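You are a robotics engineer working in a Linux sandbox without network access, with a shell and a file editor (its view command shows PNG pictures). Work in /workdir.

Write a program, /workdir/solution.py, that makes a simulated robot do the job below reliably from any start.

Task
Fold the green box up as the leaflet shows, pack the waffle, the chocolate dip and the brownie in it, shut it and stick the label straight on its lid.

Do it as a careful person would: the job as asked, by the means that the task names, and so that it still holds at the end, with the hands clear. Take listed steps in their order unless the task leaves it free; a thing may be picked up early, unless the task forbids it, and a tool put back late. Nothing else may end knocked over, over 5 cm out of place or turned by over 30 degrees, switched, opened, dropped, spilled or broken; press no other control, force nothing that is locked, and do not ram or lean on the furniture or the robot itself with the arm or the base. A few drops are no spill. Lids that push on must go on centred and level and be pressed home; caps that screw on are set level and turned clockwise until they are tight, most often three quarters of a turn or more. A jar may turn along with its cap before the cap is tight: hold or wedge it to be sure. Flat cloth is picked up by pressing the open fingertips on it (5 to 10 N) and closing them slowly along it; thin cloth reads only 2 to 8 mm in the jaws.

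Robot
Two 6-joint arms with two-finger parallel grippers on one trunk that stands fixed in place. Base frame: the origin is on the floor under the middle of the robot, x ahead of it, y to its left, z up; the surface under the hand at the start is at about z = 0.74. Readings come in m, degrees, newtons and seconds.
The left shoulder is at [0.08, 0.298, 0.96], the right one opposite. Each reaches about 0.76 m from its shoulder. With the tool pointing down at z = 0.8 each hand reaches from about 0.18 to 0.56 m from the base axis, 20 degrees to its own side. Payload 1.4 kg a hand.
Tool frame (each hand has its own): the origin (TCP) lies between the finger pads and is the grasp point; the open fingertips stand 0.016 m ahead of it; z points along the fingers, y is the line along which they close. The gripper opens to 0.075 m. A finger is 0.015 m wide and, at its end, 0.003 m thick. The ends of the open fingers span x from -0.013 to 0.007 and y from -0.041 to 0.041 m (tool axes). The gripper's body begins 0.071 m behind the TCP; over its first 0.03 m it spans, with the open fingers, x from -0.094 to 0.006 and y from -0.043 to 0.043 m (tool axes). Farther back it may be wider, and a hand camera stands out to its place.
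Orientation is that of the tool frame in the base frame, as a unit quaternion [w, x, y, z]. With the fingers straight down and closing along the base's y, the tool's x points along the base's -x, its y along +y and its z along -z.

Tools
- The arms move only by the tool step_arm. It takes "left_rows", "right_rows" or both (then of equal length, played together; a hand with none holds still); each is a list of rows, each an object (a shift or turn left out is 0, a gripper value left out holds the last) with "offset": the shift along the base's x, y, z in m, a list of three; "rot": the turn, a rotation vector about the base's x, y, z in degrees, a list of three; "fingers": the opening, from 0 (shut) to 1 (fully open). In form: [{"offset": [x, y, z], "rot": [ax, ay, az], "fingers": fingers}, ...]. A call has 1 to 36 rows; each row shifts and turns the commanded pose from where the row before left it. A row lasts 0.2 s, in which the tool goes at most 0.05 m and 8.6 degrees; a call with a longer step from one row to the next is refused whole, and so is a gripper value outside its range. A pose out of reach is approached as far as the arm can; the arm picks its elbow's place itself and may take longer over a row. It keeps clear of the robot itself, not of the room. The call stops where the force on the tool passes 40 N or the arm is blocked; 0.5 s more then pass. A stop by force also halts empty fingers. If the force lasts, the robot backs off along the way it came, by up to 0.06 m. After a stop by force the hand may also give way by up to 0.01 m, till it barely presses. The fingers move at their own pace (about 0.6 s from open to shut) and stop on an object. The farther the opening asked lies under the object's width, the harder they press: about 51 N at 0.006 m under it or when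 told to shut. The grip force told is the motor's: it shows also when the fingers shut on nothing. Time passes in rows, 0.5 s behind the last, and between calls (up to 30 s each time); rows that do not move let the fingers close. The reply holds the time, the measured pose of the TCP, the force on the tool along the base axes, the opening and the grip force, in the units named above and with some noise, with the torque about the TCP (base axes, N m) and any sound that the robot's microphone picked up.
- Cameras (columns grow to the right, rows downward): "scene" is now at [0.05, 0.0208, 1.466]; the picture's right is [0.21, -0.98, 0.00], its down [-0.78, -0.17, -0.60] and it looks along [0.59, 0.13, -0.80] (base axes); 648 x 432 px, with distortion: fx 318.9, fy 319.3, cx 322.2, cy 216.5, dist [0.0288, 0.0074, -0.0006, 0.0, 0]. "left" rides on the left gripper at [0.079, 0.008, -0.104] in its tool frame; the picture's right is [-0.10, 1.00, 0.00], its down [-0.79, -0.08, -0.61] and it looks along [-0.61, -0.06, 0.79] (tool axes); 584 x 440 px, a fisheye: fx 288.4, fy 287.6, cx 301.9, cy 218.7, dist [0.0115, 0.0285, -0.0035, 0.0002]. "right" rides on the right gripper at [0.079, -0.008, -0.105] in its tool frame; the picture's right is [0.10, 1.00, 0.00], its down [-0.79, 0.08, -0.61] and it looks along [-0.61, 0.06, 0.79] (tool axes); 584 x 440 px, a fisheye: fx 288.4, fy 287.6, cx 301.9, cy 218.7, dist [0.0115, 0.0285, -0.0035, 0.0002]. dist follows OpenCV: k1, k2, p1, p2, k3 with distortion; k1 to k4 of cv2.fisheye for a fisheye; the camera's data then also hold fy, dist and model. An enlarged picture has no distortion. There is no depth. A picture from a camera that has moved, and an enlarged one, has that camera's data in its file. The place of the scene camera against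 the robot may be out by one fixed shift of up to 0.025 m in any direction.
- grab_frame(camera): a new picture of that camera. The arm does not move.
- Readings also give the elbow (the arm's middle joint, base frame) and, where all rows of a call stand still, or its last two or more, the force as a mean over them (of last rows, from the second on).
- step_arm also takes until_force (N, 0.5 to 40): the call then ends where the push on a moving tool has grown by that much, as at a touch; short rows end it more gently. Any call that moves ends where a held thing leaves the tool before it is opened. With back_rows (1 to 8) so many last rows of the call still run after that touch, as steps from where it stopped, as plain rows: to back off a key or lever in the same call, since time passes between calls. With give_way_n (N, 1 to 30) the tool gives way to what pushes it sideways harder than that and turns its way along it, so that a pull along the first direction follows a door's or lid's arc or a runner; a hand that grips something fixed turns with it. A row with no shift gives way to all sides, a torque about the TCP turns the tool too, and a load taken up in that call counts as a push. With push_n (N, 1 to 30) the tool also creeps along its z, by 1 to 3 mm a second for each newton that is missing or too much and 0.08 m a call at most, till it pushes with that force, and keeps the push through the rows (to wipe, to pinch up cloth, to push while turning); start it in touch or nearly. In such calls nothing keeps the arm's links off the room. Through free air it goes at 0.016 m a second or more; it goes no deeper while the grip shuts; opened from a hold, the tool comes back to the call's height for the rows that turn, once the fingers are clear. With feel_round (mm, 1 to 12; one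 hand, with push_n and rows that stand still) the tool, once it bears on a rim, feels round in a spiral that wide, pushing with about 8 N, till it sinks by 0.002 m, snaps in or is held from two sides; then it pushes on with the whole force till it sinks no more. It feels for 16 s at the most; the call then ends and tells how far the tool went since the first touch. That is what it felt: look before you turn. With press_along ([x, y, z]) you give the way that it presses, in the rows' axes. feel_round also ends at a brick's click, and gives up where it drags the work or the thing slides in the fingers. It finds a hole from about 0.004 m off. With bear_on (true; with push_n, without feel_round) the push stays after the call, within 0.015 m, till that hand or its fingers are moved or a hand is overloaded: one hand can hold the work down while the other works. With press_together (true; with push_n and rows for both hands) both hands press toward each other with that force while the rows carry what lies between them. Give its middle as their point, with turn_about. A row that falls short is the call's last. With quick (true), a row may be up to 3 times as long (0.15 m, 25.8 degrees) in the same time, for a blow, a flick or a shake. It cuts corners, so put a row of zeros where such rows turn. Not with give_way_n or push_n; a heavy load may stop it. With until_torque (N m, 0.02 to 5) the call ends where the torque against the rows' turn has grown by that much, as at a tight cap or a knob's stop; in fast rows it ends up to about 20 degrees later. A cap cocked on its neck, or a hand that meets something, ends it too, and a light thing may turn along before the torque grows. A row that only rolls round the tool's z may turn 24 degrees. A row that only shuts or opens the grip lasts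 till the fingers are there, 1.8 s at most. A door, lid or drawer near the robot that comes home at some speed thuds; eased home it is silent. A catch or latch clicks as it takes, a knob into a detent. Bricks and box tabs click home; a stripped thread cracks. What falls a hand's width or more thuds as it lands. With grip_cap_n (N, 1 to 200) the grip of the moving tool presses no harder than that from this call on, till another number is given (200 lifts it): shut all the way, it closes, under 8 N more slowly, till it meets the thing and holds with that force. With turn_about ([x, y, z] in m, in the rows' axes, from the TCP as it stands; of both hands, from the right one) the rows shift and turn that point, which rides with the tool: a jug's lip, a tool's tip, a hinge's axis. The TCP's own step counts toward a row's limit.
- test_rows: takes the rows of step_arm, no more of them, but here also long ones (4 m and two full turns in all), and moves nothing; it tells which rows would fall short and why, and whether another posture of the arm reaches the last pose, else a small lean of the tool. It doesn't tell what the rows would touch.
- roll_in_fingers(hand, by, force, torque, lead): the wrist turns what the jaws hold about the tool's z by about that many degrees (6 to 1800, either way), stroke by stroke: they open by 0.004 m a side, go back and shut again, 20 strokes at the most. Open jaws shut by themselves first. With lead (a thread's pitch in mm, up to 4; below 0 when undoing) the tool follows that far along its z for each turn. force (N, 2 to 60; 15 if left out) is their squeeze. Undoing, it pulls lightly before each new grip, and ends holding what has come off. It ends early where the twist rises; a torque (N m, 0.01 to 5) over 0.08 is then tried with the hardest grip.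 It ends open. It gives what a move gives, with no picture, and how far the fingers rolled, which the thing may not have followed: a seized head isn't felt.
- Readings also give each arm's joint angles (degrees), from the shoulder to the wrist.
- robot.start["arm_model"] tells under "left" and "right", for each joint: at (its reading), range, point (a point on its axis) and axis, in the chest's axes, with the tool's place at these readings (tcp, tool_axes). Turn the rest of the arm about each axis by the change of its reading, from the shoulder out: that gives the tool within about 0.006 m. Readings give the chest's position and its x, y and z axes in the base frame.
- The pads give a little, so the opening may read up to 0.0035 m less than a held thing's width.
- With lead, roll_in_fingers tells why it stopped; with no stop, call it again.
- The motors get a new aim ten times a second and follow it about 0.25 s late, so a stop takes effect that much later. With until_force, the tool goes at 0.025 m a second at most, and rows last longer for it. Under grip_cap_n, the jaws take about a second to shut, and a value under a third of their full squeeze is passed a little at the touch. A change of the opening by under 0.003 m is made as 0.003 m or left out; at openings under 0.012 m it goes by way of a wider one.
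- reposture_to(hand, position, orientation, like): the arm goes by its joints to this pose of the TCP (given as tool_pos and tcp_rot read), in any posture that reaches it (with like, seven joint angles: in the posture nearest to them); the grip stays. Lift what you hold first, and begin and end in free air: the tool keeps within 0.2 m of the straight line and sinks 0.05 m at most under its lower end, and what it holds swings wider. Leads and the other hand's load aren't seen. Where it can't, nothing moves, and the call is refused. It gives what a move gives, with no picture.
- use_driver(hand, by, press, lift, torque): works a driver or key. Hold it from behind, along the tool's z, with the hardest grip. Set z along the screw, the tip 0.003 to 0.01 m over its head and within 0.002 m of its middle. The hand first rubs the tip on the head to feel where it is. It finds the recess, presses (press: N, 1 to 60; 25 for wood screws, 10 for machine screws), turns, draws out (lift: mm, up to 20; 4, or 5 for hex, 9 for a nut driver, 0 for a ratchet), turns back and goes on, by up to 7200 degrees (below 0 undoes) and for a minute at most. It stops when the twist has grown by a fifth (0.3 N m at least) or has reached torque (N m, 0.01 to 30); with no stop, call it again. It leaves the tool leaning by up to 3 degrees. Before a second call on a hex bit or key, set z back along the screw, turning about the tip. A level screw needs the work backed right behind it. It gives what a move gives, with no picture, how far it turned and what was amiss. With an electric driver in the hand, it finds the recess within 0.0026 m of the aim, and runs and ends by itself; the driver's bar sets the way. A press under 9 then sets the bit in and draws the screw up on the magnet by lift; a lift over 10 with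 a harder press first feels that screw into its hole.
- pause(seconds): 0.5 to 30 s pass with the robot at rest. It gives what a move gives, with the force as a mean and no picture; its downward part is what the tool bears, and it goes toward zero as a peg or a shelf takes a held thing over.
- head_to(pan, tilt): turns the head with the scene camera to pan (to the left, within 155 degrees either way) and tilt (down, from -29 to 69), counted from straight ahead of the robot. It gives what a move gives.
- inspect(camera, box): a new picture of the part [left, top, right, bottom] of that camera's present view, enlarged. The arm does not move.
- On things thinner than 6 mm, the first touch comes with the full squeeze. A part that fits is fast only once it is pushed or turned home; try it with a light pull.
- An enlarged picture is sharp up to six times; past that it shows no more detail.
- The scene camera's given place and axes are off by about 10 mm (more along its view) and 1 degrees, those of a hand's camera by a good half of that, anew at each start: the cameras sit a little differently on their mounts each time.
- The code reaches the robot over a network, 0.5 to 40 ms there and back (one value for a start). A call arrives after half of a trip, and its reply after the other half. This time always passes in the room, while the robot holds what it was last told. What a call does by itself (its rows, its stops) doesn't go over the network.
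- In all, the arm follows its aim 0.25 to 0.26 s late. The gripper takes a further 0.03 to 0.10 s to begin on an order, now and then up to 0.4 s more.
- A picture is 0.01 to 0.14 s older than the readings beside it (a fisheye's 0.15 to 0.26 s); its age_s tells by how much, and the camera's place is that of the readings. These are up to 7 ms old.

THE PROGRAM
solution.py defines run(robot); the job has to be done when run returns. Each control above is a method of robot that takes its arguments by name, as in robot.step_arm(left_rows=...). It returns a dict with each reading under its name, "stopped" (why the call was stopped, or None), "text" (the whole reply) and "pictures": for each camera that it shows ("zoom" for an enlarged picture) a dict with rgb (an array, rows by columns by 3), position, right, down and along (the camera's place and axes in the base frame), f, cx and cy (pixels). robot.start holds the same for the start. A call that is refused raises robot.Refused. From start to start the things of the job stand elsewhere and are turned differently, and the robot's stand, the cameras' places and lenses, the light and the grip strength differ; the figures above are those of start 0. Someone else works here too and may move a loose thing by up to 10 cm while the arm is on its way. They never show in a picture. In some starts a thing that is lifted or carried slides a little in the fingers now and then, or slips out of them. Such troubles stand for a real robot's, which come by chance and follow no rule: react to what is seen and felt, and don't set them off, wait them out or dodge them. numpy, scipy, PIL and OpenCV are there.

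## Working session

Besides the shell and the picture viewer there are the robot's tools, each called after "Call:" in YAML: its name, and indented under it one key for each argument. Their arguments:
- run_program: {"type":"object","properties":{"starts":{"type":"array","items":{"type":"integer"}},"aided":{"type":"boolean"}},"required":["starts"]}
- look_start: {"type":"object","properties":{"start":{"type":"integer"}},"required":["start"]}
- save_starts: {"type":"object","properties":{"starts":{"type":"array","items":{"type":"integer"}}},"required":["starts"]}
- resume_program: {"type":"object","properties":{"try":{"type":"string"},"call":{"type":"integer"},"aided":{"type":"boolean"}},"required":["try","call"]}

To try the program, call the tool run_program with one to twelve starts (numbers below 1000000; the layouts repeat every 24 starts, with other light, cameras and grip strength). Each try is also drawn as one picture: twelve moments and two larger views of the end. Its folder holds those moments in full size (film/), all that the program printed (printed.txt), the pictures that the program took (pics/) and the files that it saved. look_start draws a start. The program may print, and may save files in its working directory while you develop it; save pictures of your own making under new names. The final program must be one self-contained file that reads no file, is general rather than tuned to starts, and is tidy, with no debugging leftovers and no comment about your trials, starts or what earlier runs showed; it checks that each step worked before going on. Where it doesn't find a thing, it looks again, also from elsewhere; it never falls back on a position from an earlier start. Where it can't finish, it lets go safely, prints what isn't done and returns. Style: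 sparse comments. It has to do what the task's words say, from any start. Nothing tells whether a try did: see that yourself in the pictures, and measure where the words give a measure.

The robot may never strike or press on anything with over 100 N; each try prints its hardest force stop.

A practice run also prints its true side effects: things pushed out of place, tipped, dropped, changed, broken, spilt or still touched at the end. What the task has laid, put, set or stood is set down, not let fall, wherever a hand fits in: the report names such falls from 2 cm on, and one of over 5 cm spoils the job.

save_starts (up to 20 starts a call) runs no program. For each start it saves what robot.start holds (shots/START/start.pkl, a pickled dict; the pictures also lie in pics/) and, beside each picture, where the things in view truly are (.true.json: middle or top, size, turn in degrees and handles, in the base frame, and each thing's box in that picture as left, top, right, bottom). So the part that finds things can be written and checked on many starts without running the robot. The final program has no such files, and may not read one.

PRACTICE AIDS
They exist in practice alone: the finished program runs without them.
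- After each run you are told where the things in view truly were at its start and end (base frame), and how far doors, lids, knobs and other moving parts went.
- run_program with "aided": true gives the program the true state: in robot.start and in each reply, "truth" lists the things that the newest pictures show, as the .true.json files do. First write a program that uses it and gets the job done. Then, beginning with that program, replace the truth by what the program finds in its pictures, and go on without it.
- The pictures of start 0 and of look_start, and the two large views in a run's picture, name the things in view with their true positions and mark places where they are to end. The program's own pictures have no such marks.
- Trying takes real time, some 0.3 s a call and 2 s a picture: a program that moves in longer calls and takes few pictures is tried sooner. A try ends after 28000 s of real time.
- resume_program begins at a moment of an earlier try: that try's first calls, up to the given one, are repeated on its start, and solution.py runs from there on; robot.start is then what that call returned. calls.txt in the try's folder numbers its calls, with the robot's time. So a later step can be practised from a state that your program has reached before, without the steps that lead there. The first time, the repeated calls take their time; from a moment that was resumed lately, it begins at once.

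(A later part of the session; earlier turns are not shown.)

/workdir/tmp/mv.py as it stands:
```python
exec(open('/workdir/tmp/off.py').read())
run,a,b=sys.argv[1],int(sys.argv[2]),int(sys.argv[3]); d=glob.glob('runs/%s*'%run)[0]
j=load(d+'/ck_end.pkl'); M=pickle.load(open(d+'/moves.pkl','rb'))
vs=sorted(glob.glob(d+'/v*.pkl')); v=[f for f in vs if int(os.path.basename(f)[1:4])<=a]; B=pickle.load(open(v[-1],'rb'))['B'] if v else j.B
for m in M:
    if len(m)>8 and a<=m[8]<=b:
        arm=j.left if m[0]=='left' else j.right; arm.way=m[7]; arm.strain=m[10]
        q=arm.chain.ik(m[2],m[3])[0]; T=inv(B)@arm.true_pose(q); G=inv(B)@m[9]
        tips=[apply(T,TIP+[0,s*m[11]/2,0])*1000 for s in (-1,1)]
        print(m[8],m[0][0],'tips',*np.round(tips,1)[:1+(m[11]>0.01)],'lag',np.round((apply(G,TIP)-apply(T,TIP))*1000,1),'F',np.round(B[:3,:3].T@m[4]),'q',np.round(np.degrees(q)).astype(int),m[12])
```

```bash
cd /workdir && cat src/70_lid.py src/75_label.py src/80_main.py exp/aid.py
```

```text
# ---------------------------------------------------------------- shutting the lid

CLASP = 0.034


class Shutter(Folder):
    def hold_side(self, arm):
        if arm.load.any():
            return
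        T = self.at((arm.side * 99.5, -22, 45), (0, tan(42), -1))
        self.approach(arm, T, 0.42, clear=0.1)
        self.grip(arm, 0.0, grip_cap_n=35)
        self.play({arm: [arm.T] * 4}, loads={arm: [0, 0, -16]})
        self.look()

    def swing_wing(self, arm):
        """Pinches a wing and turns it about its crease, which puts no load on the lid's hinge."""
        s, name = arm.side, "wing" + "LR"[arm.side > 0]

        def pinch(w):
            return self.on_panel(name, {**self.angles, name: w}, (s * 121, 196, -0.8), (-s * tan(55), -1, 0), (s, 0, 0))

        first = self.angles[name]
        self.approach(arm, pinch(first) @ pose(mm(0, 0, -50)), 0.45, clear=0.19, tolerance=None)
        self.go({arm: pinch(first)}, step=0.012, tolerance=0.002)
        self.grip(arm, 0.0, grip_cap_n=35)
        self.trace("pinched", arm)
        self.go({arm: [pinch(w) for w in np.linspace(first, 105, 8)[1:]]}, turn=5)
        self.trace("swung", arm)
        self.go({arm: [pinch(w) for w in (90, 75, 60)]})
        self.grip(arm, 0.45, grip_cap_n=200)
        self.go({arm: arm.goal @ pose(mm(0, 0, -55))})

    def squeeze_wing(self, arm):
        """One finger pushes the wing past square; the jaws then press it flat on the lid."""
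        s, holder, width = arm.side, self.other(arm), 0.068
        hold = holder.load.copy()
        lid = dict(self.angles)

        def jaws(u, ahead=-4):
            return self.on_panel("lid", lid, (s * u, 196, ahead), (-s * tan(55), -1, 0), (s, 0, 0))

        self.approach(arm, jaws(150), width / OPEN, clear=0.19, tolerance=0.002)
        for u, newtons in ((105, 1.5), (68, 2.5)):
            push = self.force(-s * newtons, 0, 0)
            self.go({arm: jaws(u)}, step=0.008, loads={arm: push, holder: hold - 0.5 * push})
        self.trace("past", arm)
        self.go({arm: jaws(66, 4)}, step=0.004, loads={arm: np.zeros(3), holder: hold})
        self.grip(arm, 0.012 / OPEN, grip_cap_n=200)
        self.trace("squeezed", arm)
        self.grip(arm, 1.0)
        self.go({arm: [jaws(66, 32), jaws(150, 32)]}, step=0.012)

    def turn_box(self, arm, goal):
        """Slides the box to `goal` by the wall that this hand holds."""
        held = inv(self.B) @ arm.T
        self.play({arm: [arm.T] * 2}, loads={arm: [0, 0, -3]})
        self.go({arm: [B @ held for B in line(self.B, goal, 0.012, 5)]}, tolerance=0.003)
        self.B = arm.T @ inv(held)

    def swing_tuck(self, arm):
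        def pinch(w):
            return self.on_panel("tuck", {**self.angles, "tuck": w}, (arm.side * 50, 286, -0.8), (-arm.side * tan(50), -1, 0), (arm.side, 0, 0))

        first = self.angles["tuck"]
        self.approach(arm, pinch(first) @ pose(mm(0, 0, -55)), 0.45, clear=0.2, tolerance=None)
        self.go({arm: pinch(first)}, step=0.012, tolerance=0.002)
        self.grip(arm, 0.0, grip_cap_n=35)
        self.trace("pinched", arm)
        self.go({arm: [pinch(w) for w in np.linspace(first, 83, 8)[1:]]}, turn=5, loads={arm: self.force(0, 1, -2)})
        self.bear({arm: self.force(0, -0.5, -3)}, 2)
        self.trace("swung", arm)

    def astride(self, arm, lid, depth, roll, width, off=0):
        """Jaws across the lid's end, the rear fingertip on the lid; roll tips the hand back from the lid's plane."""
        s = arm.side
        hand = rx(-roll) @ np.array([[-s * tan(35), -1, 0], [s, 0, 0]]).T
        T = self.on_panel("lid", {**self.angles, "lid": lid}, (s * 20, 249.1 - depth, -CARD * 1000 - off), *hand.T)
        return T @ pose([0, width / 2 * np.sign(T[:3, 1] @ self.force(0, -1, -0.5)), 0])

    def clasp_lid(self, arm):
        """Takes the bent tuck flap over from the other hand, pushes it down and squeezes it toward the lid."""
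        other, width = self.other(arm), 0.059
        lid = np.degrees((61.6 - 37 - 1000 * apply(inv(self.B) @ other.T, TIP)[1]) / 119.4)
        self.approach(arm, self.astride(arm, lid, -15, 0, width, 13), width / OPEN, clear=0.25, tolerance=0.002)
        self.go({arm: self.astride(arm, lid, -2, 0, width, 13)}, step=0.004)
        self.bear({arm: [0, 0, -4], other: np.zeros(3)}, 3)
        self.grip(other, 0.4, grip_cap_n=200)
        self.go({other: [shifted(other.goal, self.force(other.side * u, -v, 0)) for u, v in ((0.03, 0.012), (0.08, 0.015))]})
        self.trace("handed", arm)
        for depth, width, off in ((9, width, 13), (19, 0.053, 7), (22, 0.044, 2), (24, CLASP, 0)):
            path = line(arm.goal, self.astride(arm, lid, depth, 0, width, off), 0.004)
            self.play({arm: path + path[-1:]}, width / OPEN)
            self.trace("before", arm)
            self.insist(arm, 0.005, 16)
            self.trace("clasped %s" % np.round(self.B[:3, :3].T @ arm.load, 1), arm)
        if arm.lag[2] < -0.009:
            raise Stopped("the jaws have not got over the tuck flap")

    def lower_lid(self, arm):
        """Swings the clasped lid down, then rolls the hand over the rear fingertip so that the flap opens inside the box."""
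        width = CLASP
        for lid, newtons in ((15, 6), (30, 4.5), (45, 2.5), (64, 1)):
            self.go({arm: self.astride(arm, lid, 24, 0, width)}, turn=4, loads={arm: [0, 0, -newtons]})
            self.trace("lid %d" % lid, arm)
        for lid, roll, wider, newtons in ((69, 20, 0.04, 3), (72, 42, 0.046, 4), (77, 70, 0.05, 5), (88, 88, 0.04, 7)):
            path = line(arm.goal, self.astride(arm, lid, 22, roll, wider), 0.005, 4)
            self.play({arm: path}, np.linspace(width, wider, len(path) + 1)[1:] / OPEN, {arm: [0, 0, -newtons]})
            width = wider
            self.trace("roll %d" % lid, arm)
        self.let_go(arm, 0.06)

    def press_lid(self, arm):
        def tip(lid):
            return self.at(self.spot("lid", (arm.side * 30, 228, -1.6), lid=lid, back=90), (-arm.side * 0.3, 0.15, -1))

        first = min(self.angles["lid"], 88)
        self.approach(arm, raised(tip(first), 0.008), 0.0, clear=0.16, tolerance=0.002)
        self.go({arm: [tip(lid) for lid in np.linspace(first, 91, 4)]}, step=0.005, loads={arm: [0, 0, -2]})
        self.bear({arm: [0, 0, -12]})
        self.trace("pressed", arm)
        self.let_go(arm, 0.06)
# ---------------------------------------------------------------- the label
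# The label's frame lies in its middle, with y from the free end toward the feeder.

LABEL = mm(60, 90, 0)
LID_TOP = 0.068
STICK_AT = pose([0.02, 0, LID_TOP])
FINGER_BACKS = np.array([(x, s * (3 + b / 4), 16 - b) for s in (-1, 1) for b in range(0, 88, 6) for x in (7, -1 - 0.9 * b)]
                        + [(x, s * 43, z) for s in (-1, 1) for x in range(-94, 7, 20) for z in (-71, -101)]) / 1000


def nip(style, v, z):
    """Jaws across the label's faces: tilted about its width by one angle, and turned in that plane by the other."""
    tilt, turn, side = style
    along = rx(-tilt) @ rz(turn) @ [0, 1, 0]
    return tool(mm(turn / 6, v, z), along, side * np.cross(rx(-tilt)[:, 2], along))


def laying_height(style):
    """How near the lid the fingertips can come before another part of the hand meets the box, in mm."""
    P = apply(STICK_AT @ nip(style, -26, 0), FINGER_BACKS)
    over = (np.abs(P[:, 0]) < 0.11) & (np.abs(P[:, 1]) < 0.068)
    return max(20, 1000 * (LID_TOP - P[over, 2].min()) + 4)


class Labeller(Shutter):
    def label_plan(self, B):
        """An arm, and a pinch that it can make both at the feeder and on the lid of a box at B; None if there is none."""
        def room(arm, style):
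            low, take = laying_height(style), self.label @ nip(style, -33, 2)
            poses = [take, take @ pose(mm(0, 0, -30)), self.label @ nip(style, -10, 75)]
            poses += [B @ STICK_AT @ nip(style, *p) for p in ((-12, 70), (-26, low), (-55, low + 8))]
            least = 12
            for T in poses:
                least = min(least, arm.comfort(T)[1])
                if least < -4:
                    return -1000
            return least - 0.6 * low - 0.7 * abs(style[0] - 38)

        styles = [(tilt, turn, side) for tilt in (35, 42, 50, 60) for turn in range(-75, 61, 15) for side in (1, -1)]
        rating, arm, style = max(((room(arm, style), arm, style) for arm in self.arms for style in styles), key=lambda r: r[0])
        return (arm, style) if rating > -500 else None

    def peel_label(self, arm, style):
        self.approach(arm, self.label @ nip(style, -33, 2) @ pose(mm(0, 0, -30)), 0.35, clear=0.12, tolerance=0.003)
        before = self.label
        if not self.look_at_label(arm) or gap(before, self.label)[0] > 0.01:
            return False
        self.go({arm: self.label @ nip(style, -33, 2)}, step=0.006, tolerance=0.001)
        self.grip(arm, 0.0, grip_cap_n=20)
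        self.go({arm: [self.label @ nip(style, v, z) for v, z in ((-31, 12), (-26, 25), (-18, 45), (-10, 75))]}, step=0.006)
        return True

    def lay_label(self, arm, style):
        """Touches the far end down, unrolls the label toward the front and draws the fingers off its end."""
        low, F = laying_height(style), self.B @ STICK_AT
        free = 0.078 * np.array(polar(style[0] + 5, 1000))

        def tip(z):
            return F @ nip(style, np.interp(z, [10, free[1] - 10, free[1]], [-33, 38 - free[0], 45 - free[0]]), z)

        self.approach(arm, tip(free[1] + 12), None, clear=0.12, tolerance=0.001)
        self.trace("over", arm)
        self.go({arm: [tip(z) for z in np.linspace(free[1], low, 6)]}, step=0.004)
        self.trace("laid", arm)
        self.play({arm: [raised(tip(low), 0.003)] * 3}, 0.13, grip_cap_n=200)
        self.go({arm: F @ nip(style, -58, low + 8)}, step=0.004)
        self.trace("off", arm)
        self.go({arm: raised(arm.goal, 0.05)})

    def rub_label(self):
        arm = self.right
        for u, v in ((0, 30), (0, 0), (-15, -33), (15, -33)):
            T = self.label @ tool(mm(u, v, 0), (-0.3, 0.15, -1), (0, -1, 0))
            self.approach(arm, raised(T, 0.004), 0.0, clear=LID_TOP + 0.03, tolerance=None)
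            self.go({arm: T}, step=0.004, loads={arm: [0, 0, -3]})
            self.bear({arm: [0, 0, -7]}, 3)
            self.let_go(arm, 0.025)
# ---------------------------------------------------------------- the whole job

class Job(Labeller):
    def until(self, step, arm, crease, low, high=360, tries=6, hold=None):
        """Repeats a step, with the other hand holding the box, till this crease is seen between these angles."""
        for self.attempt in range(tries):
            if low < self.angles[crease] < high:
                return
            (hold or self.hold)(self.other(arm))
            self.trying(step, arm)
            self.park([arm])
            self.look(crease)
        if not low < self.angles[crease] < high:
            raise Trouble("the box's %s panel stays at %.0f degrees" % (crease, self.angles[crease]))

    def fold_left(self):
        L, R = self.arms
        self.until(self.crease_back_ear, L, "bearL", 83)
        self.until(self.lift_front_ear, L, "fearL", 9)
        self.until(self.lift_front_wall, L, "front", 15, tries=2)
        self.until(self.flatten_front_ear, L, "fearL", -90, 12)
        self.mark("wall20")
        self.until(self.overbend_front_wall, L, "front", 83)
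        self.until(self.crease_front_ear, L, "fearL", 84)
        self.until(self.lift_side, L, "outerL", 22)
        self.let_go(R)
        self.park([R])

    def fold_right(self):
        R = self.right
        self.until(self.crease_back_ear, R, "bearR", 83)
        self.until(self.crease_front_ear, R, "fearR", 84)
        self.until(self.lift_side, R, "outerR", 22)
        with suppress(Trouble):
            self.until(self.right_front_wall, R, "front", 84.5, 90.5, tries=4)

    def lock_side(self, arm):
        """Rolls a side in till both of its tabs are heard to click."""
        for _ in range(4):
            if self.trying(self.roll_side, arm):
                if self.clicks >= 2:
                    return
                self.release(arm, 0.04)
            self.park([arm])
            self.look("outer" + "LR"[arm.side > 0])
        raise Trouble("the %s side is not locked" % arm.hand)

    def lock_sides(self):
        L, R = self.arms
        self.let_go(L)
        self.park([L])
        for _ in range(4):
            self.hold(R, (-8, 3, 0), (-0.7, 0.6, -1))
            gripping = self.trying(self.raise_back_wall, L)
            self.release(R, 0, 0.12)
            self.park([R])
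            self.look("back")
            if gripping and self.angles["back"] > 83:
                break
            self.release(L, back=0.07)
            self.park([L])
            self.look("back", "bearL")
        else:
            raise Trouble("the back wall is not up")
        self.mark("free")
        self.lock_side(R)
        self.release(L, 0.017, 0.07)
        self.park([L])
        self.look("outerL")
        self.mark("right")
        self.lock_side(L)
        self.release(L)
        self.release(R)
        self.park()
        self.look()

    def turn_for_packing(self):
        self.hold_side(self.left)
        self.turn_box(self.left, self.packing_place)
        self.release(self.left)
        self.park()
        self.look()

    def pack_food(self):
        for name in FOOD:
            for _ in range(7):
                self.survey()
                if name not in self.food:
                    break
                if self.packing(name, self.food[name]):
                    self.trying(self.pack, name)
                else:
                    self.trying(self.move_aside, name, apply(self.B, patch(mm(260, 200), 0.03)))
                self.park([self.left])
            else:
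                raise Trouble("the %s is not in the box" % name)

    def fold_wing(self, arm):
        if self.angles["wing" + "LR"[arm.side > 0]] < 40:
            self.swing_wing(arm)
            self.park([arm])
            self.look("wing" + "LR"[arm.side > 0])
        self.squeeze_wing(arm)

    def fold_wings(self):
        L, R = self.arms
        self.hold_side(L)
        self.turn_box(L, self.last_place)
        self.bear({L: [0, 0, -16]})
        self.look()
        self.until(self.fold_wing, R, "wingR", 84, hold=self.hold_side)
        self.release(L)
        self.park([L])
        self.look()
        self.until(self.fold_wing, L, "wingL", 84, hold=self.hold_side)

    def shut_lid(self):
        L, R = self.arms
        for _ in range(3):
            self.hold_side(R)
            if self.trying(self.swing_tuck, L):
                self.release(R)
                if self.trying(self.clasp_lid, R):
                    break
                self.park([R])
                self.release(L, back=0.04)
            self.park([L])
            self.look("lid", "tuck")
        else:
            raise Trouble("the tuck flap is not folded in")
        self.park([L])
        self.mark("clasped")
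        self.trying(self.lower_lid, R)
        self.park([R])
        self.look("lid", "tuck")
        for _ in range(3):
            self.trying(self.press_lid, R)
            self.park([R])
            self.look("lid")
            if self.angles["lid"] > 87:
                return
        raise Trouble("the lid is not shut")

    def stick_label(self):
        self.park()
        self.survey()
        arm, style = self.label_plan(self.B) or (self.right, (40, 45, 1))
        note("label plan", arm.hand, style)
        if not self.peel_label(arm, style):
            raise Trouble("the label was not picked up")
        self.lay_label(arm, style)
        self.park()
        self.survey()
        self.rub_label()
        self.park()
        self.look()

    def work(self):
        for step in (self.calibrate, self.survey, self.choose_place, self.arrange, self.fold_left, self.fold_right,
                     self.lock_sides, self.turn_for_packing, self.pack_food, self.fold_wings, self.shut_lid, self.stick_label):
            step()
            self.mark(step.__name__)
EDGE=[.22,.21,.29,.2,.29,.29,.2,.29,.27,.3,.21,.27,.32,.36,.25,.26,.25,.28,.27,.3,.27,.37,.26,.29]
LAY=[(.43,.09),(.41,.06),(.40,-.06),(.32,0),(.47,-.07),(.42,.04),(.46,.21),(.42,.12),(.39,-.04),(.40,-.03),(.47,.07),(.45,-.02),(.42,-.10),(.55,.03),(.50,-.05),(.46,-.04),(.48,.03),(.48,-.02),(.40,.07),(.46,-.08),(.41,.04),(.44,-.03),(.46,-.01),(.54,-.01)]
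STEPS='calibrate survey choose_place arrange fold_left fold_right lock_sides turn_for_packing pack_food fold_wings shut_lid stick_label'.split()
TALL=[[-200,-160,0],[200,-160,0],[-190,130,260],[190,130,260]]
def things_line():
    return ' '.join('%s%s,%.0f,t%s'%(k[0],np.round(np.array(t['centre'])*1000).astype(int).tolist(),t['yaw'],t['tilt']) for k,t in Dev.truth.items() if k in ('waffle','brownie','chocolate dip','label'))
def record(j,view,tag):
    Dev.k=getattr(Dev,'k',0)+1
    d=dict(tag=tag,rgb=cv2.imencode('.png',view.rgb)[1],view={k:getattr(view,k) for k in ('T','f','c','model','dist','size')},B=j.B,angles=dict(j.angles),truth=Dev.truth,known=dict(Dev.known),call=Dev.n,toff=j.toff,arms=[(a.T,a.width,a.chain.frames(a.q)[1]) for a in j.arms],before=getattr(j,'before',None))
    pickle.dump(d,open('v%03d_%03d.pkl'%(Dev.n,Dev.k),'wb'))
class Aided(Job):
    def trace(j,tag='',arm=None):
        note(tag,things_line() if tag.split(' ')[0] in 'gripped set touch pulled over laid off'.split() or tag=='pushed' else truth_line(),arm_line(j,[arm]) if arm else '')
    def trace_route(j,arm,n,spare,rooms):
        if n or spare<0: note('route',arm.hand,'via',n,'spare %.0f'%(spare*1000),'least %.0f'%(rooms.min()*1000))
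    def mark(j,name): ckpt(j,name)
    def sync(j):
        for n in CREASES: j.angles.setdefault(n,0.0)
        j.before=(j.B,dict(j.angles))
        if not hasattr(j,'toff'):
            j.toff=j.B@inv(true_B()); note('toff',j.toff[:3,3]*1000)
            j.table_front=EDGE[int(np.argmin(np.linalg.norm(np.array(LAY)-Dev.truth['green box']['centre'][:2],axis=1)))]; j.table_left=0.58
        if 'green box' in Dev.truth: j.B=j.toff@true_B()
        for k,n in NAMES.items():
            if k in Dev.known: j.angles[n]=Dev.known[k]['now']
        for s_,side,c in ((-1,'left','L'),(1,'right','R')):
            if side+' outer wall' not in Dev.truth:
                for k,r in ((' wall top',0.068),(' inner wall',0.0748)):
                    if side+k in Dev.truth:
                        x,y,z=apply(inv(j.B)@j.toff,Dev.truth[side+k]['pivot']); j.angles['outer'+c]=np.degrees(np.arctan2(z+0.0008,s_*x-0.1033)); break
    def look(j,*creases):
        P=np.concatenate([apply(T,PANELS[n][3]) for n,T in panel_poses(j.B,j.angles).items()]+[apply(j.B,mm(*TALL)*[1,1,0.6])])
        v=j.zoom(P,8); j.sync(); record(j,v,'look '+' '.join(creases)); note('look',*creases,np.round(j.B[:2,3]*1000),'%.0f'%yaw_of(j.B),' '.join('%s=%.0f%s'%(SHORT[k],j.angles[n],'' if k in Dev.truth else '?') for k,n in NAMES.items() if abs(j.angles[n])>0.6)); Dev.last=v
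    look_flat=look
    def things(j):
        for k in FOOD:
            if k in Dev.truth:
                t=Dev.truth[k]; F=j.toff@pose([*t['centre'][:2],TABLE],rz(t['yaw'])); F[2,3]=TABLE
                if k in j.food and abs(wrap(yaw_of(F)-yaw_of(j.food[k])))>90: F=F@pose(R=rz(180))
                j.food[k]=F
                if distance(j.B,mm(200,120),F[None,:3,3])[0]<0 and j.angles['outerL']>80: j.food.pop(k)
        if 'label' in Dev.truth: t=Dev.truth['label']; j.label=j.toff@pose(t['centre'],rz(t['yaw']))
        if 'label feeder' in Dev.truth: t=Dev.truth['label feeder']; j.feeder=j.toff@pose([*t['centre'][:2],TABLE],rz(t['yaw']))
    def survey(j):
        if not hasattr(j,'food'): j.food={}
        v=j.scene(); j.sync(); j.things(); record(j,v,'survey'); note('survey',things_line())
    def look_closely(j,name):
        v=j.hand_view(j.left); j.things(); record(j,v,'close '+name); return True
    def look_at_label(j,arm):
        v=j.hand_view(arm); j.things(); record(j,v,'close label'); return True
def experiment(j):
    j.attempt=0
    try:
        for name in STEPS[STEPS.index(globals().get('FROM','calibrate')):STEPS.index(globals().get('TO','stick_label'))+1]:
            note('==',name); getattr(j,name)(); ckpt(j,name)
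    except Trouble as e: note('TROUBLE',e,traceback.format_exc().splitlines()[-7::2][:3])
    snap(j,'end',TALL,arms=[])
```

```bash
cd /workdir && cat tmp/t22.py tmp/dry.py && cat exp/dev.py && cat build.sh
```

```text
exec(open('/workdir/tmp/dry.py').read())
for x,y in ((.422,.05),(.44,.06),(.422,.125)):
    print(x,y)
    j=fresh(x,y); j.place=j.B; L,R=j.arms; j.angles.update(bearL=92,front=17,fearL=10)
    j.do('hold',R); j.do('overbend_front_wall',L,front=90); j.do('park',[L]); j.do('let_go',R); j.do('park',[R])
    j.angles.update(bearL=92,bearR=96,fearL=91,fearR=91,front=76,outerL=33,outerR=33,topL=28,topR=28); j.warn=8
    j.do('hold',L,check=('x',)); j.do('right_front_wall',R,front=92,check=('front',)); j.do('park',[R]); j.do('right_front_wall',R,front=88,check=('front',)); j.do('park',[R]); j.do('let_go',L); j.do('park',[L],check=('x',))
    j.B=pose([x+.045,y,j.B[2,3]],rz(-96)); j.trying=lambda f,*a:f(*a); j.look=lambda *a:setattr(j,'B',j.place); j.do('put_back')
    j.do('hold',R,(-8, 3, 0), (-0.7, 0.6, -1),check=('x',))
    j.do('raise_back_wall',L,back=90,check=('bearL',)); j.go({R: R.goal @ pose([0, 0, -0.12])}); j.do('park',[R],check=('x',)); j.hwarn=4; 
    j.grip=lambda a,f,**k: (Dry.grip(j,a,f,**k),setattr(a,'width',max(a.width,.012)))
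    j.do('roll_side',R)
    j.do('release',L,.017,.07); j.do('park',[L],check=('x',)); j.do('roll_side',L); j.do('release',L); j.do('park',[L])
exec(open('/workdir/tmp/off.py').read())
def note(*a): pass
OWN=[n for n in PANELS for _ in FACES[n]]
class Dry(Job):
    hull=(99,)
    def trace(j,*a): pass
    def mark(j,*a): pass
    def look(j,*a): pass
    def trace_route(j,arm,n,spare,rooms):
        if n or spare<0: print('     route',arm.hand,'via',n,'spare %.0f'%(spare*1000),'least %.0f'%(rooms.min()*1000))
    def send(j,commands,**o):
        for arm,c in commands.items():
            arm.told=c[-1][0]; arm.q=arm.aim.copy()
            if c[-1][1] is not None: arm.fingers=c[-1][1]; arm.width=c[-1][1]*OPEN
        j.rows+=len(c); return True
    def settle(j,*a,**k): pass
    def play(j,paths,fingers=None,loads={},**o):
        n=max(map(len,paths.values())); qs={a:a.aim for a in j.arms}; tree=cKDTree(box_points(j.B,j.angles))
        for k in range(n):
            for a,p in paths.items():
                T=p[min(k,len(p)-1)]; q,c=a.comfort(T,qs[a]); qs[a]=q
                lim=np.degrees(np.minimum(q-a.chain.low,a.chain.high-q)); _,miss=a.solve(T,q)
                if lim.min()<j.lim[0]: j.lim=(round(lim.min()),a.hand[0],int(lim.argmin()+1),round(miss*1000,1))
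                j.body=min(j.body,round(body_gap(a,q)))
                if k%2==0:
                    c_,r_=a.hull(q); d_,i_=tree.query(c_); d_=(d_-r_)*1000; d_[10:18]=99; d_=d_[:24]
                    if d_.min()<getattr(j,'hwarn',-99): print('     hull',round(d_.min()),int(d_.argmin()),OWN[i_[d_.argmin()]],'row',j.rows,k,np.round(apply(inv(j.B)@T,TIP)*1000))
                    if d_.min()<j.hull[0]: j.hull=(round(d_.min()),a.hand[0],int(d_.argmin()),OWN[i_[d_.argmin()]])
                if j.check and k%2==0:
                    for w in clearance(T,a.width/2,j.B,j.angles,3,j.check).split(', '):
                        if w: j.hits.add(a.hand[0]+':'+w.split(' ')[0])
            g=round(arms_gap(j.left,qs[j.left],j.right,qs[j.right])); j.between=min(j.between,g)
            if g<getattr(j,'warn',-99): print('     gap',g,'row',j.rows,k,n,[np.round(apply(inv(j.B)@p[min(k,len(p)-1)],TIP)*1000) for p in paths.values()],which(j,qs))
        return Rig.play(j,paths,fingers,loads,**o)
    def do(j,name,*args,check=None,**after):
        j.rows,j.lim,j.body,j.between,j.check,j.hits=0,(99,),99,99,check,set()
        j.hull=(99,)
        try: getattr(j,name)(*args); e=''
        except Trouble as t: e=str(t)
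        print('  %-20s rows %3d lim %s body %d arms %d hull %s %s %s'%(name,j.rows,j.lim,j.body,j.between,j.hull,e,' '.join(sorted(j.hits)))); j.angles.update(after)
def fresh(x,y,ck='runs/069_start4/ck_arrange.pkl'):
    j=restore(Dry,None,open(ck,'rb').read()); j.B=pose([x,y,TABLE+CARD],rz(-90)); j.attempt=0; j.angles={n:0.0 for n in CREASES}
    j.rows,j.lim,j.body,j.between,j.check,j.hits=0,(99,),99,99,None,set(); j.park(); return j
ERECT=dict(front=90,back=90,**{k+s:v for s in 'LR' for k,v in dict(fear=90,bear=90,outer=90,top=80,inner=100).items()})
def fold(j):
    L,R=j.arms
    j.do('hold',R); j.do('crease_back_ear',L,bearL=92); j.do('park',[L]); j.do('lift_front_ear',L,fearL=12); j.do('park',[L])
    j.do('lift_front_wall',L,front=24,fearL=29); j.do('park',[L]); j.do('flatten_front_ear',L,front=17,fearL=10); j.do('park',[L])
    j.do('overbend_front_wall',L,front=84,fearL=-37,fearR=-37); j.do('park',[L]); j.do('crease_front_ear',L,fearL=91,front=81); j.do('park',[L])
    j.do('lift_side',L,outerL=33,topL=17); j.do('park',[L]); j.do('let_go',R); j.do('park',[R]); j.do('hold',L)
    j.do('crease_back_ear',R,bearR=92); j.do('park',[R]); j.do('crease_front_ear',R,fearR=91,front=66); j.do('park',[R]); j.do('lift_side',R,outerR=33,topR=17); j.do('park',[R])
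    j.do('right_front_wall',R,front=86); j.do('park',[R]); j.do('raise_back_wall',R,back=89); j.go({L: L.goal @ pose([0, 0, -0.12])}); j.do('park',[L],check=('x',)); j.do('roll_side',L)
    j.do('release',R,.017,.07); j.do('park',[R],check=('x',)); j.do('roll_side',R)
def lid(j):
    L,R=j.arms; j.angles.update(ERECT); X=('x',)
    j.do('hold_side',L); j.do('swing_wing',R,wingR=55); j.do('park',[R],check=X); j.do('squeeze_wing',R,wingR=88); j.do('park',[R],check=X); j.do('release',L); j.do('park',[L],check=X)
    j.do('hold_side',R); j.do('swing_wing',L,wingL=55); j.do('park',[L],check=X); j.do('squeeze_wing',L,wingL=88); j.do('park',[L],check=X)
    j.do('swing_tuck',L,tuck=83); j.do('release',R); j.do('clasp_lid',R); j.do('park',[L],check=X); j.do('lower_lid',R,lid=90); j.do('park',[R],check=X); j.do('press_lid',R)

def which(j,qs):
    r=np.array([17,5,15,16,8,14,31,10,34,46,51])[GRP]
    D=np.linalg.norm(spheres(j.left,qs[j.left])[:,None]-spheres(j.right,qs[j.right])[None],axis=-1)*1000-r[:,None]-r[None]
    return np.unravel_index(D.argmin(),D.shape)
import pickle, base64, os, traceback, time, zlib
np.set_printoptions(linewidth=200, suppress=True, precision=1)
LOG = open('log.txt', 'w')
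def note(*a):
    print('[%d]' % Dev.n, *[np.round(x, 2) if isinstance(x, (float, np.floating, np.ndarray)) else x for x in a], file=LOG, flush=True)
def moved(r):
    new={t['name'].replace('green box ', ''): t for t in r.get('truth',[])}
    return ' '.join('%s=%.0f'%(SHORT[k],t['now']) for k,t in new.items() if k in SHORT and k in Dev.truth and abs(t['now']-Dev.truth[k]['now'])>0.7)
class Dev:
    n = 0
    moves = []
    job = None
    truth = {}
    known = {}
    def __init__(self, robot): self.r = robot; self.start = robot.start; self.Refused = robot.Refused
    def __getattr__(self, name):
        def call(**k):
            Dev.n += 1
            r = getattr(self.r, name)(**k)
            if r.get('stopped'): note('STOPPED', r['stopped'])
            extra = [l for l in r['text'].splitlines() if not l.startswith(('t:', 'left_', 'right_', 'chest', 'head pan', 'left joints', 'right joints', 'stops so far', 'stopped in'))]
            if name == 'step_arm' and extra: note('TEXT', extra)
            if name == 'step_arm' and Dev.job is not None:
                for a in Dev.job.arms:
                    if a.hand + '_rows' in k: Dev.moves.append((a.hand, a.told.copy(), read_pose(r, a.hand), read_joints(r, a.hand), r[a.hand + '_wrist_force'], r[a.hand + '_ft_torque'], a.aim.copy(), a.way.copy(), Dev.n, a.goal.copy(), a.strain.copy(), r[a.hand + '_grip_width'], moved(r)))
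            if 'truth' in r: Dev.truth = {t['name'].replace('green box ', ''): t for t in r['truth']}; Dev.known.update({k: dict(t, call=Dev.n) for k, t in Dev.truth.items()})
            return r
        return call
def ckpt(job, name):
    r = job.robot; job.robot = None; job.reply = None
    w = job.wide; keep = {k: w.__dict__.pop(k) for k in ('rgb', 'smooth', 'light', 'green', 'greenness') if k in w.__dict__}
    d = dict(job.__dict__); d['arms'] = [dict(a.__dict__, chain=a.chain.__dict__) for a in job.arms]; d.pop('left'); d.pop('right'); d['wide'] = dict(w.__dict__)
    pickle.dump((Dev.n, d), open('ck_%s.pkl' % name, 'wb')); job.robot = r; w.__dict__.update(keep)
    note('CKPT', name, 'call', Dev.n)
def restore(cls, robot, blob):
    Dev.n, d = pickle.loads(blob)
    job = cls.__new__(cls); job.__dict__.update(d); job.robot = robot; job.clicks = 0
    def mk(c, dd):
        o = c.__new__(c); o.__dict__.update(dd); return o
    job.arms = [mk(Arm, dict(dict(load=np.zeros(3), strain=np.zeros(6), contact=TIP, cargo=np.zeros((0, 3))), **dict(a, chain=mk(Chain, a['chain'])))) for a in d['arms']]; job.left, job.right = job.arms; job.wide = mk(View, d['wide'])
    return job
SHORT = {'front wall': 'F', 'back wall': 'B', 'lid': 'lid', 'tuck flap': 'tuck'}
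for s_ in ('left', 'right'):
    for a_, b_ in (('front ear', 'fe'), ('back ear', 'be'), ('outer wall', 'o'), ('wall top', 't'), ('inner wall', 'i'), ('lid wing', 'w')): SHORT[s_ + ' ' + a_] = b_ + s_[0].upper()
SHOW = []
def truth_line():
    t = Dev.truth
    if 'green box' not in t: return ''
    b = t['green box']
    return 'box %s %.0f tilt %s | ' % (b['centre'], b['yaw'], b['tilt']) + ' '.join('%s=%.0f' % (SHORT[k], t[k]['now']) for k in SHORT if k in t and abs(t[k]['now'])>0.5 and (SHORT[k] in SHOW or not SHOW))
def arm_line(job, arms=None):
    return ' '.join('%s tip %s err %s F %s w%.0f' % (a.hand[0], np.round(apply(inv(job.B) @ a.T, TIP) * 1000, 1), np.round(job.B[:3, :3].T @ (apply(a.T, TIP) - apply(a.goal, TIP)) * 1000, 1), np.round(job.B[:3, :3].T @ a.force), a.width * 1000) for a in (job.arms if arms is None else arms))
SNAPS = []
def snap(job, name, pts=None, cam=None, arms=None):
    if cam: v = job.hand_view(cam)
    else: v = job.zoom(apply(job.B, (np.array([[-200, -130, 0], [200, -130, 0], [-200, 150, 150], [200, 150, 150]]) if pts is None else np.array(pts)) / 1000))
    im = cv2.resize(v.rgb[:, :, ::-1], (648, 436)); im = (255 * (im / 255.) ** 0.7).astype(np.uint8)
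    cv2.putText(im, name, (5, 20), 0, 0.7, (0, 255, 255), 2); SNAPS.append(im)
    note(name, truth_line(), arm_line(job, arms))
    return v
def sheet():
    for k in range(0, len(SNAPS), 9):
        ims = SNAPS[k:k + 9]; ims = ims + [np.zeros_like(ims[0])] * (-len(ims) % 3)
        g = np.vstack([np.hstack(ims[i:i + 3]) for i in range(0, len(ims), 3)])
        cv2.imwrite('sheet%d.jpg' % (k // 9), cv2.resize(g, None, fx=0.8, fy=0.8, interpolation=cv2.INTER_AREA))
def run(robot):
    robot = Dev(robot); cls = globals().get('Aided', Job)
    try:
        job = restore(cls, robot, zlib.decompress(base64.b64decode(CK))) if 'CK' in globals() else cls(robot)
        Dev.job = job
        experiment(job)
    except Exception:
        note(traceback.format_exc())
    try: ckpt(job, 'end')
    except Exception: pass
    sheet(); pickle.dump(Dev.moves, open('moves.pkl', 'wb'))
def closeup(job, arm, name, point, half=22):
    v = View(job.robot.start['pictures'][arm.hand]) if False else None
    if not hasattr(job, 'fish'):
        w = job.hand_view(arm); job.fish = dict(f=w.f, c=w.c, model=w.model, dist=w.dist)
    w = View.__new__(View); w.__dict__.update(job.fish)
    p = w.project(np.array([point]), arm.mount)[0]
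    r = job.robot.inspect(camera=arm.hand, box=[int(p[0] - half * 1.5), int(p[1] - half), int(p[0] + half * 1.5), int(p[1] + half)])
    im = cv2.resize(np.asarray(r['pictures']['zoom']['rgb'])[:, :, ::-1], (648, 436)); im = (255 * (im / 255.) ** 0.6).astype(np.uint8)
    cv2.putText(im, name, (5, 20), 0, 0.7, (0, 255, 255), 2); SNAPS.append(im)
NAMES = {'front wall': 'front', 'back wall': 'back', 'lid': 'lid', 'tuck flap': 'tuck'}
for s_, c_ in (('left', 'L'), ('right', 'R')):
    for a_, b_ in (('front ear', 'fear'), ('back ear', 'bear'), ('outer wall', 'outer'), ('wall top', 'top'), ('inner wall', 'inner'), ('lid wing', 'wing')): NAMES[s_ + ' ' + a_] = b_ + c_
def true_B():
    t = Dev.truth; b = t['green box']
    P, Q = [(0, 0)], [b['centre'][:2]]
    for k, p in (('front wall', (0, -61.6)), ('back wall', (0, 61.6)), ('left outer wall', (-103.3, 0)), ('right outer wall', (103.3, 0))):
        if k in t: P.append(p); Q.append(t[k]['pivot'][:2])
    P, Q = np.array(P) / 1000, np.array(Q)
    f = least_squares(lambda x: np.r_[((P @ rz(x[2])[:2, :2].T + x[:2] - Q) * 1000).ravel(), wrap(x[2] - b['yaw'])], [*b['centre'][:2], b['yaw']]).x
    return pose([f[0], f[1], TABLE + CARD], rz(f[2]))
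def tlook(j, tag='', arms=None, pic=None):
    """dev: pose and angles from the truth"""
    if pic is None: j.scene()
    else: snap(j, tag, pic, arms=arms or [])
    if not hasattr(j, 'toff'): j.toff = j.B @ inv(true_B()); note('toff', j.toff[:3, 3] * 1000)
    if 'green box' in Dev.truth: j.B = j.toff @ true_B()
    for k, n in NAMES.items():
        if k in Dev.truth: j.angles[n] = Dev.truth[k]['now']
    if pic is None: note(tag, truth_line(), arm_line(j, arms) if arms else '')
#!/bin/bash
# ./build.sh exp/x.py [checkpoint.pkl]
cd /workdir; (for f in src/*.py exp/dev.py $1; do cat $f; echo; echo; done
if [ -n "$2" ]; then python3 -c "
import base64,zlib,pickle,sys
b=open('$2','rb').read(); print('CK=%r'%base64.b64encode(zlib.compress(b)).decode()); print('resume at call',pickle.loads(b)[0],file=sys.stderr)"; fi) > solution.py; python3 -m py_compile solution.py && echo built
```

```bash
cd /workdir && cat tmp/off.py && cat tmp/t9.py tmp/t11.py
```

```text
# offline helpers: exec(open('tmp/off.py').read())
import glob, pickle, os, sys
os.chdir('/workdir/tmp')
for f in sorted(glob.glob('/workdir/src/*.py')) + ['/workdir/exp/dev.py', '/workdir/exp/aid.py']: exec(open(f).read())
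os.chdir('/workdir')
def load(p): return restore(Aided, None, open(p, 'rb').read())
def boxpts(x0, x1, y0, y1, z0, z1, d=8):
    g = np.stack(np.meshgrid(*[np.linspace(a, b, max(2, int((b - a) / d) + 1)) for a, b in ((x0, x1), (y0, y1), (z0, z1))]), -1).reshape(-1, 3)
    return g[np.any((g == g.min(0)) | (g == g.max(0)), 1)]
def hand_parts(h):
    parts = {}
    for s, n in ((-1, 'f-'), (1, 'f+')):
        P = []
        for z in np.arange(16, -72, -3.0):
            b = 16 - z; x0 = -1 - b * 0.9; t = 3 + 0.25 * b
            for x in np.linspace(x0, 7, int((7 - x0) / 4) + 2):
                P += [(x, s * h, z), (x, s * min(h + t, max(43, h + 3.5)), z)]
        parts[n] = np.array(P)
    parts['body'] = np.r_[boxpts(-94, 6, -43, 43, -101, -71), boxpts(-78, -8, -35, 35, -200, -101)]
    parts['cam'] = np.r_[boxpts(66, 94, -22, 22, -120, -92, 6), np.linspace([0, 0, -135], [75, 0, -112], 14)]
    return {k: v / 1000 for k, v in parts.items()}
def seg_dist(P, a, b):
    t = np.clip((P - a) @ (b - a) / max((b - a) @ (b - a), 1e-12), 0, 1); return np.linalg.norm(P - a - t[:, None] * (b - a), axis=1)
def panel_dist(P, T, outline):
    Q = apply(inv(T), P); z = np.abs(Q[:, 2] + CARD / 2)
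    e = np.min([seg_dist(Q[:, :2], a[:2], b[:2]) for a, b in zip(outline, np.roll(outline, -1, 0))], 0)
    return np.hypot(z, np.where(inside(outline, Q), 0, e)) - CARD / 2
def clearance(T, h, B, angles, limit=12, skip=()):
    out = []; poses = panel_poses(B, angles)
    for n, P in hand_parts(h).items():
        P = apply(T, P); d = (P[:, 2].min() - TABLE) * 1000
        if d < limit: out.append('%s/table %.0f' % (n, d))
        for k, (_, _, _, o) in PANELS.items():
            if k in skip or apply(poses[k], o)[:, 2].max() < TABLE + 0.004: continue
            d = panel_dist(P, poses[k], o).min() * 1000
            if d < limit: out.append('%s/%s %.0f' % (n, k, d))
    return ', '.join(out)
def reach(arm, T, q=None):
    q, miss = arm.solve(T, arm.aim if q is None else q)
    m = np.degrees(np.minimum(q - arm.chain.low, arm.chain.high - q))
    return q, ('OK ' if miss < 0.001 else 'MISS%.0f ' % (miss * 1000)) + 'j%d:%.0f' % (m[3:].argmin() + 4, m[3:].min())
def draw(B, angles, hands, size=300, scale=0.75, centre=(0, 20, 90)):
    ims = []
    for ax in (np.array([[1, 0, 0], [0, 0, -1]]), np.array([[0, 1, 0], [0, 0, -1]]), np.array([[1, 0, 0], [0, -1, 0]])):
        im = np.full((size, int(size * 1.4), 3), 255, np.uint8)
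        px = lambda P: np.round((apply(inv(B), P) * 1000 - centre) @ ax.T * scale + [size * 0.7, size / 2]).astype(np.int32)
        for k, T in panel_poses(B, angles).items(): cv2.polylines(im, [px(apply(T, PANELS[k][3]))], True, (0, 140, 0))
        for c, (T, h) in zip(((200, 0, 0), (0, 0, 200)), hands):
            for n, P in hand_parts(h).items(): cv2.polylines(im, [cv2.convexHull(px(apply(T, P)))], True, c)
        ims.append(im)
    return np.hstack(ims)
HP=np.array([(0,0,0),(3,38,12),(3,-38,12),(-45,0,-86),(-85,35,-86),(-85,-35,-86),(0,35,-86),(0,-35,-86),(79,0,-104),(-44,0,-140),(40,0,-120)])/1000
GRP=np.array([0,1,1,2,3,3,4,4,5,6,7,8,9,10])
def spheres(arm,q):
    T,P,A=arm.chain.frames(q); return np.r_[apply(T,HP),P[[3,4]],[(P[3]*3+P[2])/4]]
def body_gap(arm,q):
    S=spheres(arm,q)*1000; r=np.array([-58,-54,1,-31,-33,-39,-35,-53,-25,-19,-5])[GRP]
    f=lambda dx,dz: np.where((dx>0)|(dz>0),np.hypot(np.maximum(dx,0),np.maximum(dz,0)),np.maximum(dx,dz))
    return (np.minimum(f(S[:,0]-224,S[:,2]-911),f(np.hypot(S[:,0]-65,np.abs(S[:,1])-300)-118,S[:,2]-1064))-r).min()
def arms_gap(L,ql,R,qr):
    r=np.array([17,5,15,16,8,14,31,10,34,46,51])[GRP]
    return (np.linalg.norm(spheres(L,ql)[:,None]-spheres(R,qr)[None],axis=-1)*1000-r[:,None]-r[None]).min()
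def reach(arm, T, q=None):
    q, miss = arm.solve(T, arm.aim if q is None else q)
    m = np.degrees(np.minimum(q - arm.chain.low, arm.chain.high - q)); b = body_gap(arm, q)
    return q, ('OK ' if miss < 0.001 else 'MISS%.0f ' % (miss * 1000)) + 'j%d:%.0f' % (m[1:].argmin() + 2, m[1:].min()) + (' BODY%.0f' % b if b < 40 else '')
def overhang(T,h,P,normal):
    "how far the finger (z<65) sticks out along `normal` (box frame) beyond its tip"
    Q=apply(inv(P)@T,np.r_[hand_parts(h)['f-'],hand_parts(h)['f+']])*1000; d=Q@normal
    return d[(Q[:,2]>45)&(Q[:,2]<63)].max()-d[Q[:,2]<Q[:,2].min()+6].max()
exec(open('/workdir/tmp/dry.py').read())
import time
for run in ('074_start2','074_start6','074_start13','074_start0'):
    j=restore(Dry,None,open('runs/%s/ck_arrange.pkl'%run,'rb').read()); t=time.time(); j.choose_place()
    print(run,*(np.round(B[:2,3]*1000) for B in (j.place,j.packing_place,j.last_place)),yaw_of(j.packing_place),time.time()-t,{n:(np.round(F[:2,3]*1000).tolist(),j.packing(n,F) is not None) for n,F in j.food.items()})
    p=j.label_plan(j.last_place); print(p and (p[0].hand,p[1]))
j=fresh(.438,.02); j.angles.update(ERECT); j.insist=lambda *a: True; lid(j)
exec(open('/workdir/tmp/dry.py').read())
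d=pickle.load(open(glob.glob('runs/078_start0/v35*.pkl')[0],'rb'))
j=restore(Dry,None,open('runs/078_start0/ck_turn_for_packing.pkl','rb').read()); L,R=j.arms; j.hwarn=5
j.look_closely=lambda n: True
print(np.round(j.B[:2,3]*1000),yaw_of(j.B)); 
G,T=j.packing('waffle',j.food['waffle']); print(np.degrees(L.comfort(j.food['waffle']@G)[0]).round(), np.degrees(L.comfort(j.B@T)[0]).round())
j.grip=lambda arm,f,**k: setattr(arm,'width',0.048)
j.do('pack','waffle')
```

```bash
cd /workdir && ls runs | tail -12; grep -n -A22 "== stick_label" runs/079_start16/log.txt | cut -c1-260; cat tmp/lg.sh
```

```text
078_start19
078_start2
078_start6
078_start9
079_start0
079_start13
079_start16
079_start19
079_start2
079_start3
079_start6
079_start9
223:[656] == stick_label
224-[658] survey b[404, 54, 751],-94,t0 l[313, -264, 815],-103,t0
225-[658] label plan left (50, -75, 1)
226-[676] over l[313, -264, 815],-103,t0 l tip [  5.3  -3.1 137.3] err [-2.2 -3.4 -6.6] F [-1. -1. -2.] w0
227-[677] laid l[313, -264, 815],-103,t0 l tip [  2.6 -32.2  80.9] err [-4.9 -5.2 -7.1] F [-1.  1.  2.] w0
228-[679] off l[313, -264, 815],-103,t0 l tip [  3.6 -62.3  90. ] err [-3.9 -4.3 -6. ] F [ 1.  2. -3.] w10
229-[682] survey l[313, -264, 815],-103,t0
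230-[704] look [432. -21.] -89 F=89? B=91? lid=91? tuck=89? feL=90? beL=90? oL=90? tL=79? iL=101? wL=89? feR=90 beR=90? oR=89? tR=86 iR=94? wR=89?
231-[704] CKPT stick_label call 704
232-[705] end box [0.427, -0.026, 0.741] -90 tilt 0 | feR=90 tR=86 
233-[705] CKPT end call 705
#!/bin/bash
# lg.sh RUN from-pattern [width]
sed -n "/$2/,\$p" /workdir/runs/$1*/log.txt | grep -v CKPT | sed 's/box \[[^]]*\] -\?[0-9]* tilt/t/' | cut -c1-${3:-230}
```

```bash
cd /workdir && ls runs/079_start16/ | grep '^v6[5-9]'; cat tmp/show.py; python3 tmp/mv.py 079_start16 659 674 | cut -c1-200; grep -h "label plan" runs/07[89]*/log.txt
```

```text
v656_048.pkl
v658_049.pkl
v664_050.pkl
v682_051.pkl
import sys,glob,pickle,cv2,numpy as np
# show.py out cols RUN:call ...
ims=[]
for a in sys.argv[3:]:
    r,c=a.split(':')
    for f in sorted(glob.glob('/workdir/runs/%s*/v%03d_*.pkl'%(r,int(c))))[:1]:
        d=pickle.load(open(f,'rb')); im=cv2.imdecode(d['rgb'],1)[:,:,::-1]; im=(255*(im/255.)**0.75).astype(np.uint8)
        s=min(760/im.shape[1],560/im.shape[0]); im=cv2.resize(im,None,fx=s,fy=s,interpolation=cv2.INTER_AREA); c_=np.zeros((560,760,3),np.uint8); c_[:im.shape[0],:im.shape[1]]=im[:560,:760]
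        cv2.putText(c_,a+' '+d['tag'],(5,20),0,0.6,(0,255,255),2); ims.append(c_)
n=int(sys.argv[2]); ims+=[ims[0]*0]*(-len(ims)%n)
cv2.imwrite('/workdir/tmp/'+sys.argv[1],np.vstack([np.hstack(ims[i:i+n]) for i in range(0,len(ims),n)]))
659 l tips [ 246.9 -127.2  102.9] [ 248.6 -108.9  121.9] lag [ -8.5  -5.3 -31.1] F [-3. -2.  7.] q [ 60  47 117 -67  60 -51] 
660 l tips [ 248.6 -125.1  102.9] [ 250.1 -107.1  122.1] lag [-10.1  -7.2 -31.2] F [-5. -4. 10.] q [ 60  48 117 -68  60 -51] 
661 l tips [ 248.1 -125.5  102.1] [ 249.7 -107.5  121.3] lag [ -9.7  -6.8 -30.4] F [-1. -1.  9.] q [ 60  48 117 -68  60 -51] 
662 l tips [ 246.6 -126.8  102.4] [ 248.3 -108.8  121.7] lag [ -8.2  -5.5 -30.7] F [-1. -2. 10.] q [ 60  48 117 -68  59 -51] 
663 l tips [ 246.3 -126.5  102.5] [ 248.  -108.5  121.8] lag [ -7.9  -5.8 -30.8] F [-1. -3. 11.] q [ 60  48 117 -68  59 -51] 
665 l tips [ 271.2 -109.7  104.1] [271.9 -91.7 123.5] lag [ -2.9 -22.2 -38.4] F [-6. -2.  9.] q [ 61  51 110 -65  62 -51] 
666 l tips [ 271.7 -110.2  101.9] [272.4 -92.4 121.5] lag [ -3.4 -21.6 -36.3] F [-4.  0. 13.] q [ 61  51 110 -65  63 -51] 
667 l tips [ 276.6 -120.7  102.3] [ 277.7 -103.   121.9] lag [ -8.5 -11.  -36.7] F [-3.  2. 10.] q [ 62  51 110 -65  62 -51] 
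668 l tips [ 276.7 -122.2  102.4] [ 277.9 -104.5  122. ] lag [ -8.7  -9.6 -36.8] F [-1.  2. 11.] q [ 62  51 110 -65  62 -51] 
669 l tips [ 276.5 -122.2  102.3] [ 277.7 -104.6  121.9] lag [ -8.5  -9.5 -36.7] F [-2.  1. 10.] q [ 62  51 110 -65  62 -51] 
670 l tips [ 276.9 -113.7  112.4] lag [ -8.3  -9.2 -37. ] F [-1.  1. 11.] q [ 62  51 110 -66  62 -51] 
671 l tips [ 272.  -114.1  135.3] lag [ 0.2 13.9 13.1] F [-0. -1. -2.] q [ 60  42 108 -46  58 -48] 
672 l tips [  5.4  -5.5 137. ] lag [2.1 5.8 6.9] F [-0. -0.  1.] q [ 22  27 135 -49  32 -60] 
673 l tips [  6.6  -6.5 140.6] lag [0.9 6.7 3.3] F [-0. -3.  1.] q [ 22  27 135 -49  31 -61] 
674 l tips [  8.6  -0.5 145.9] lag [-1.1  0.8 -2. ] F [-1. -3.  1.] q [ 22  27 133 -49  31 -61] 
[735] label plan left (42, -30, 1)
[658] label plan left (50, -75, 1)
[657] label plan right (42, 15, -1)
[719] label plan left (60, -75, 1)
```

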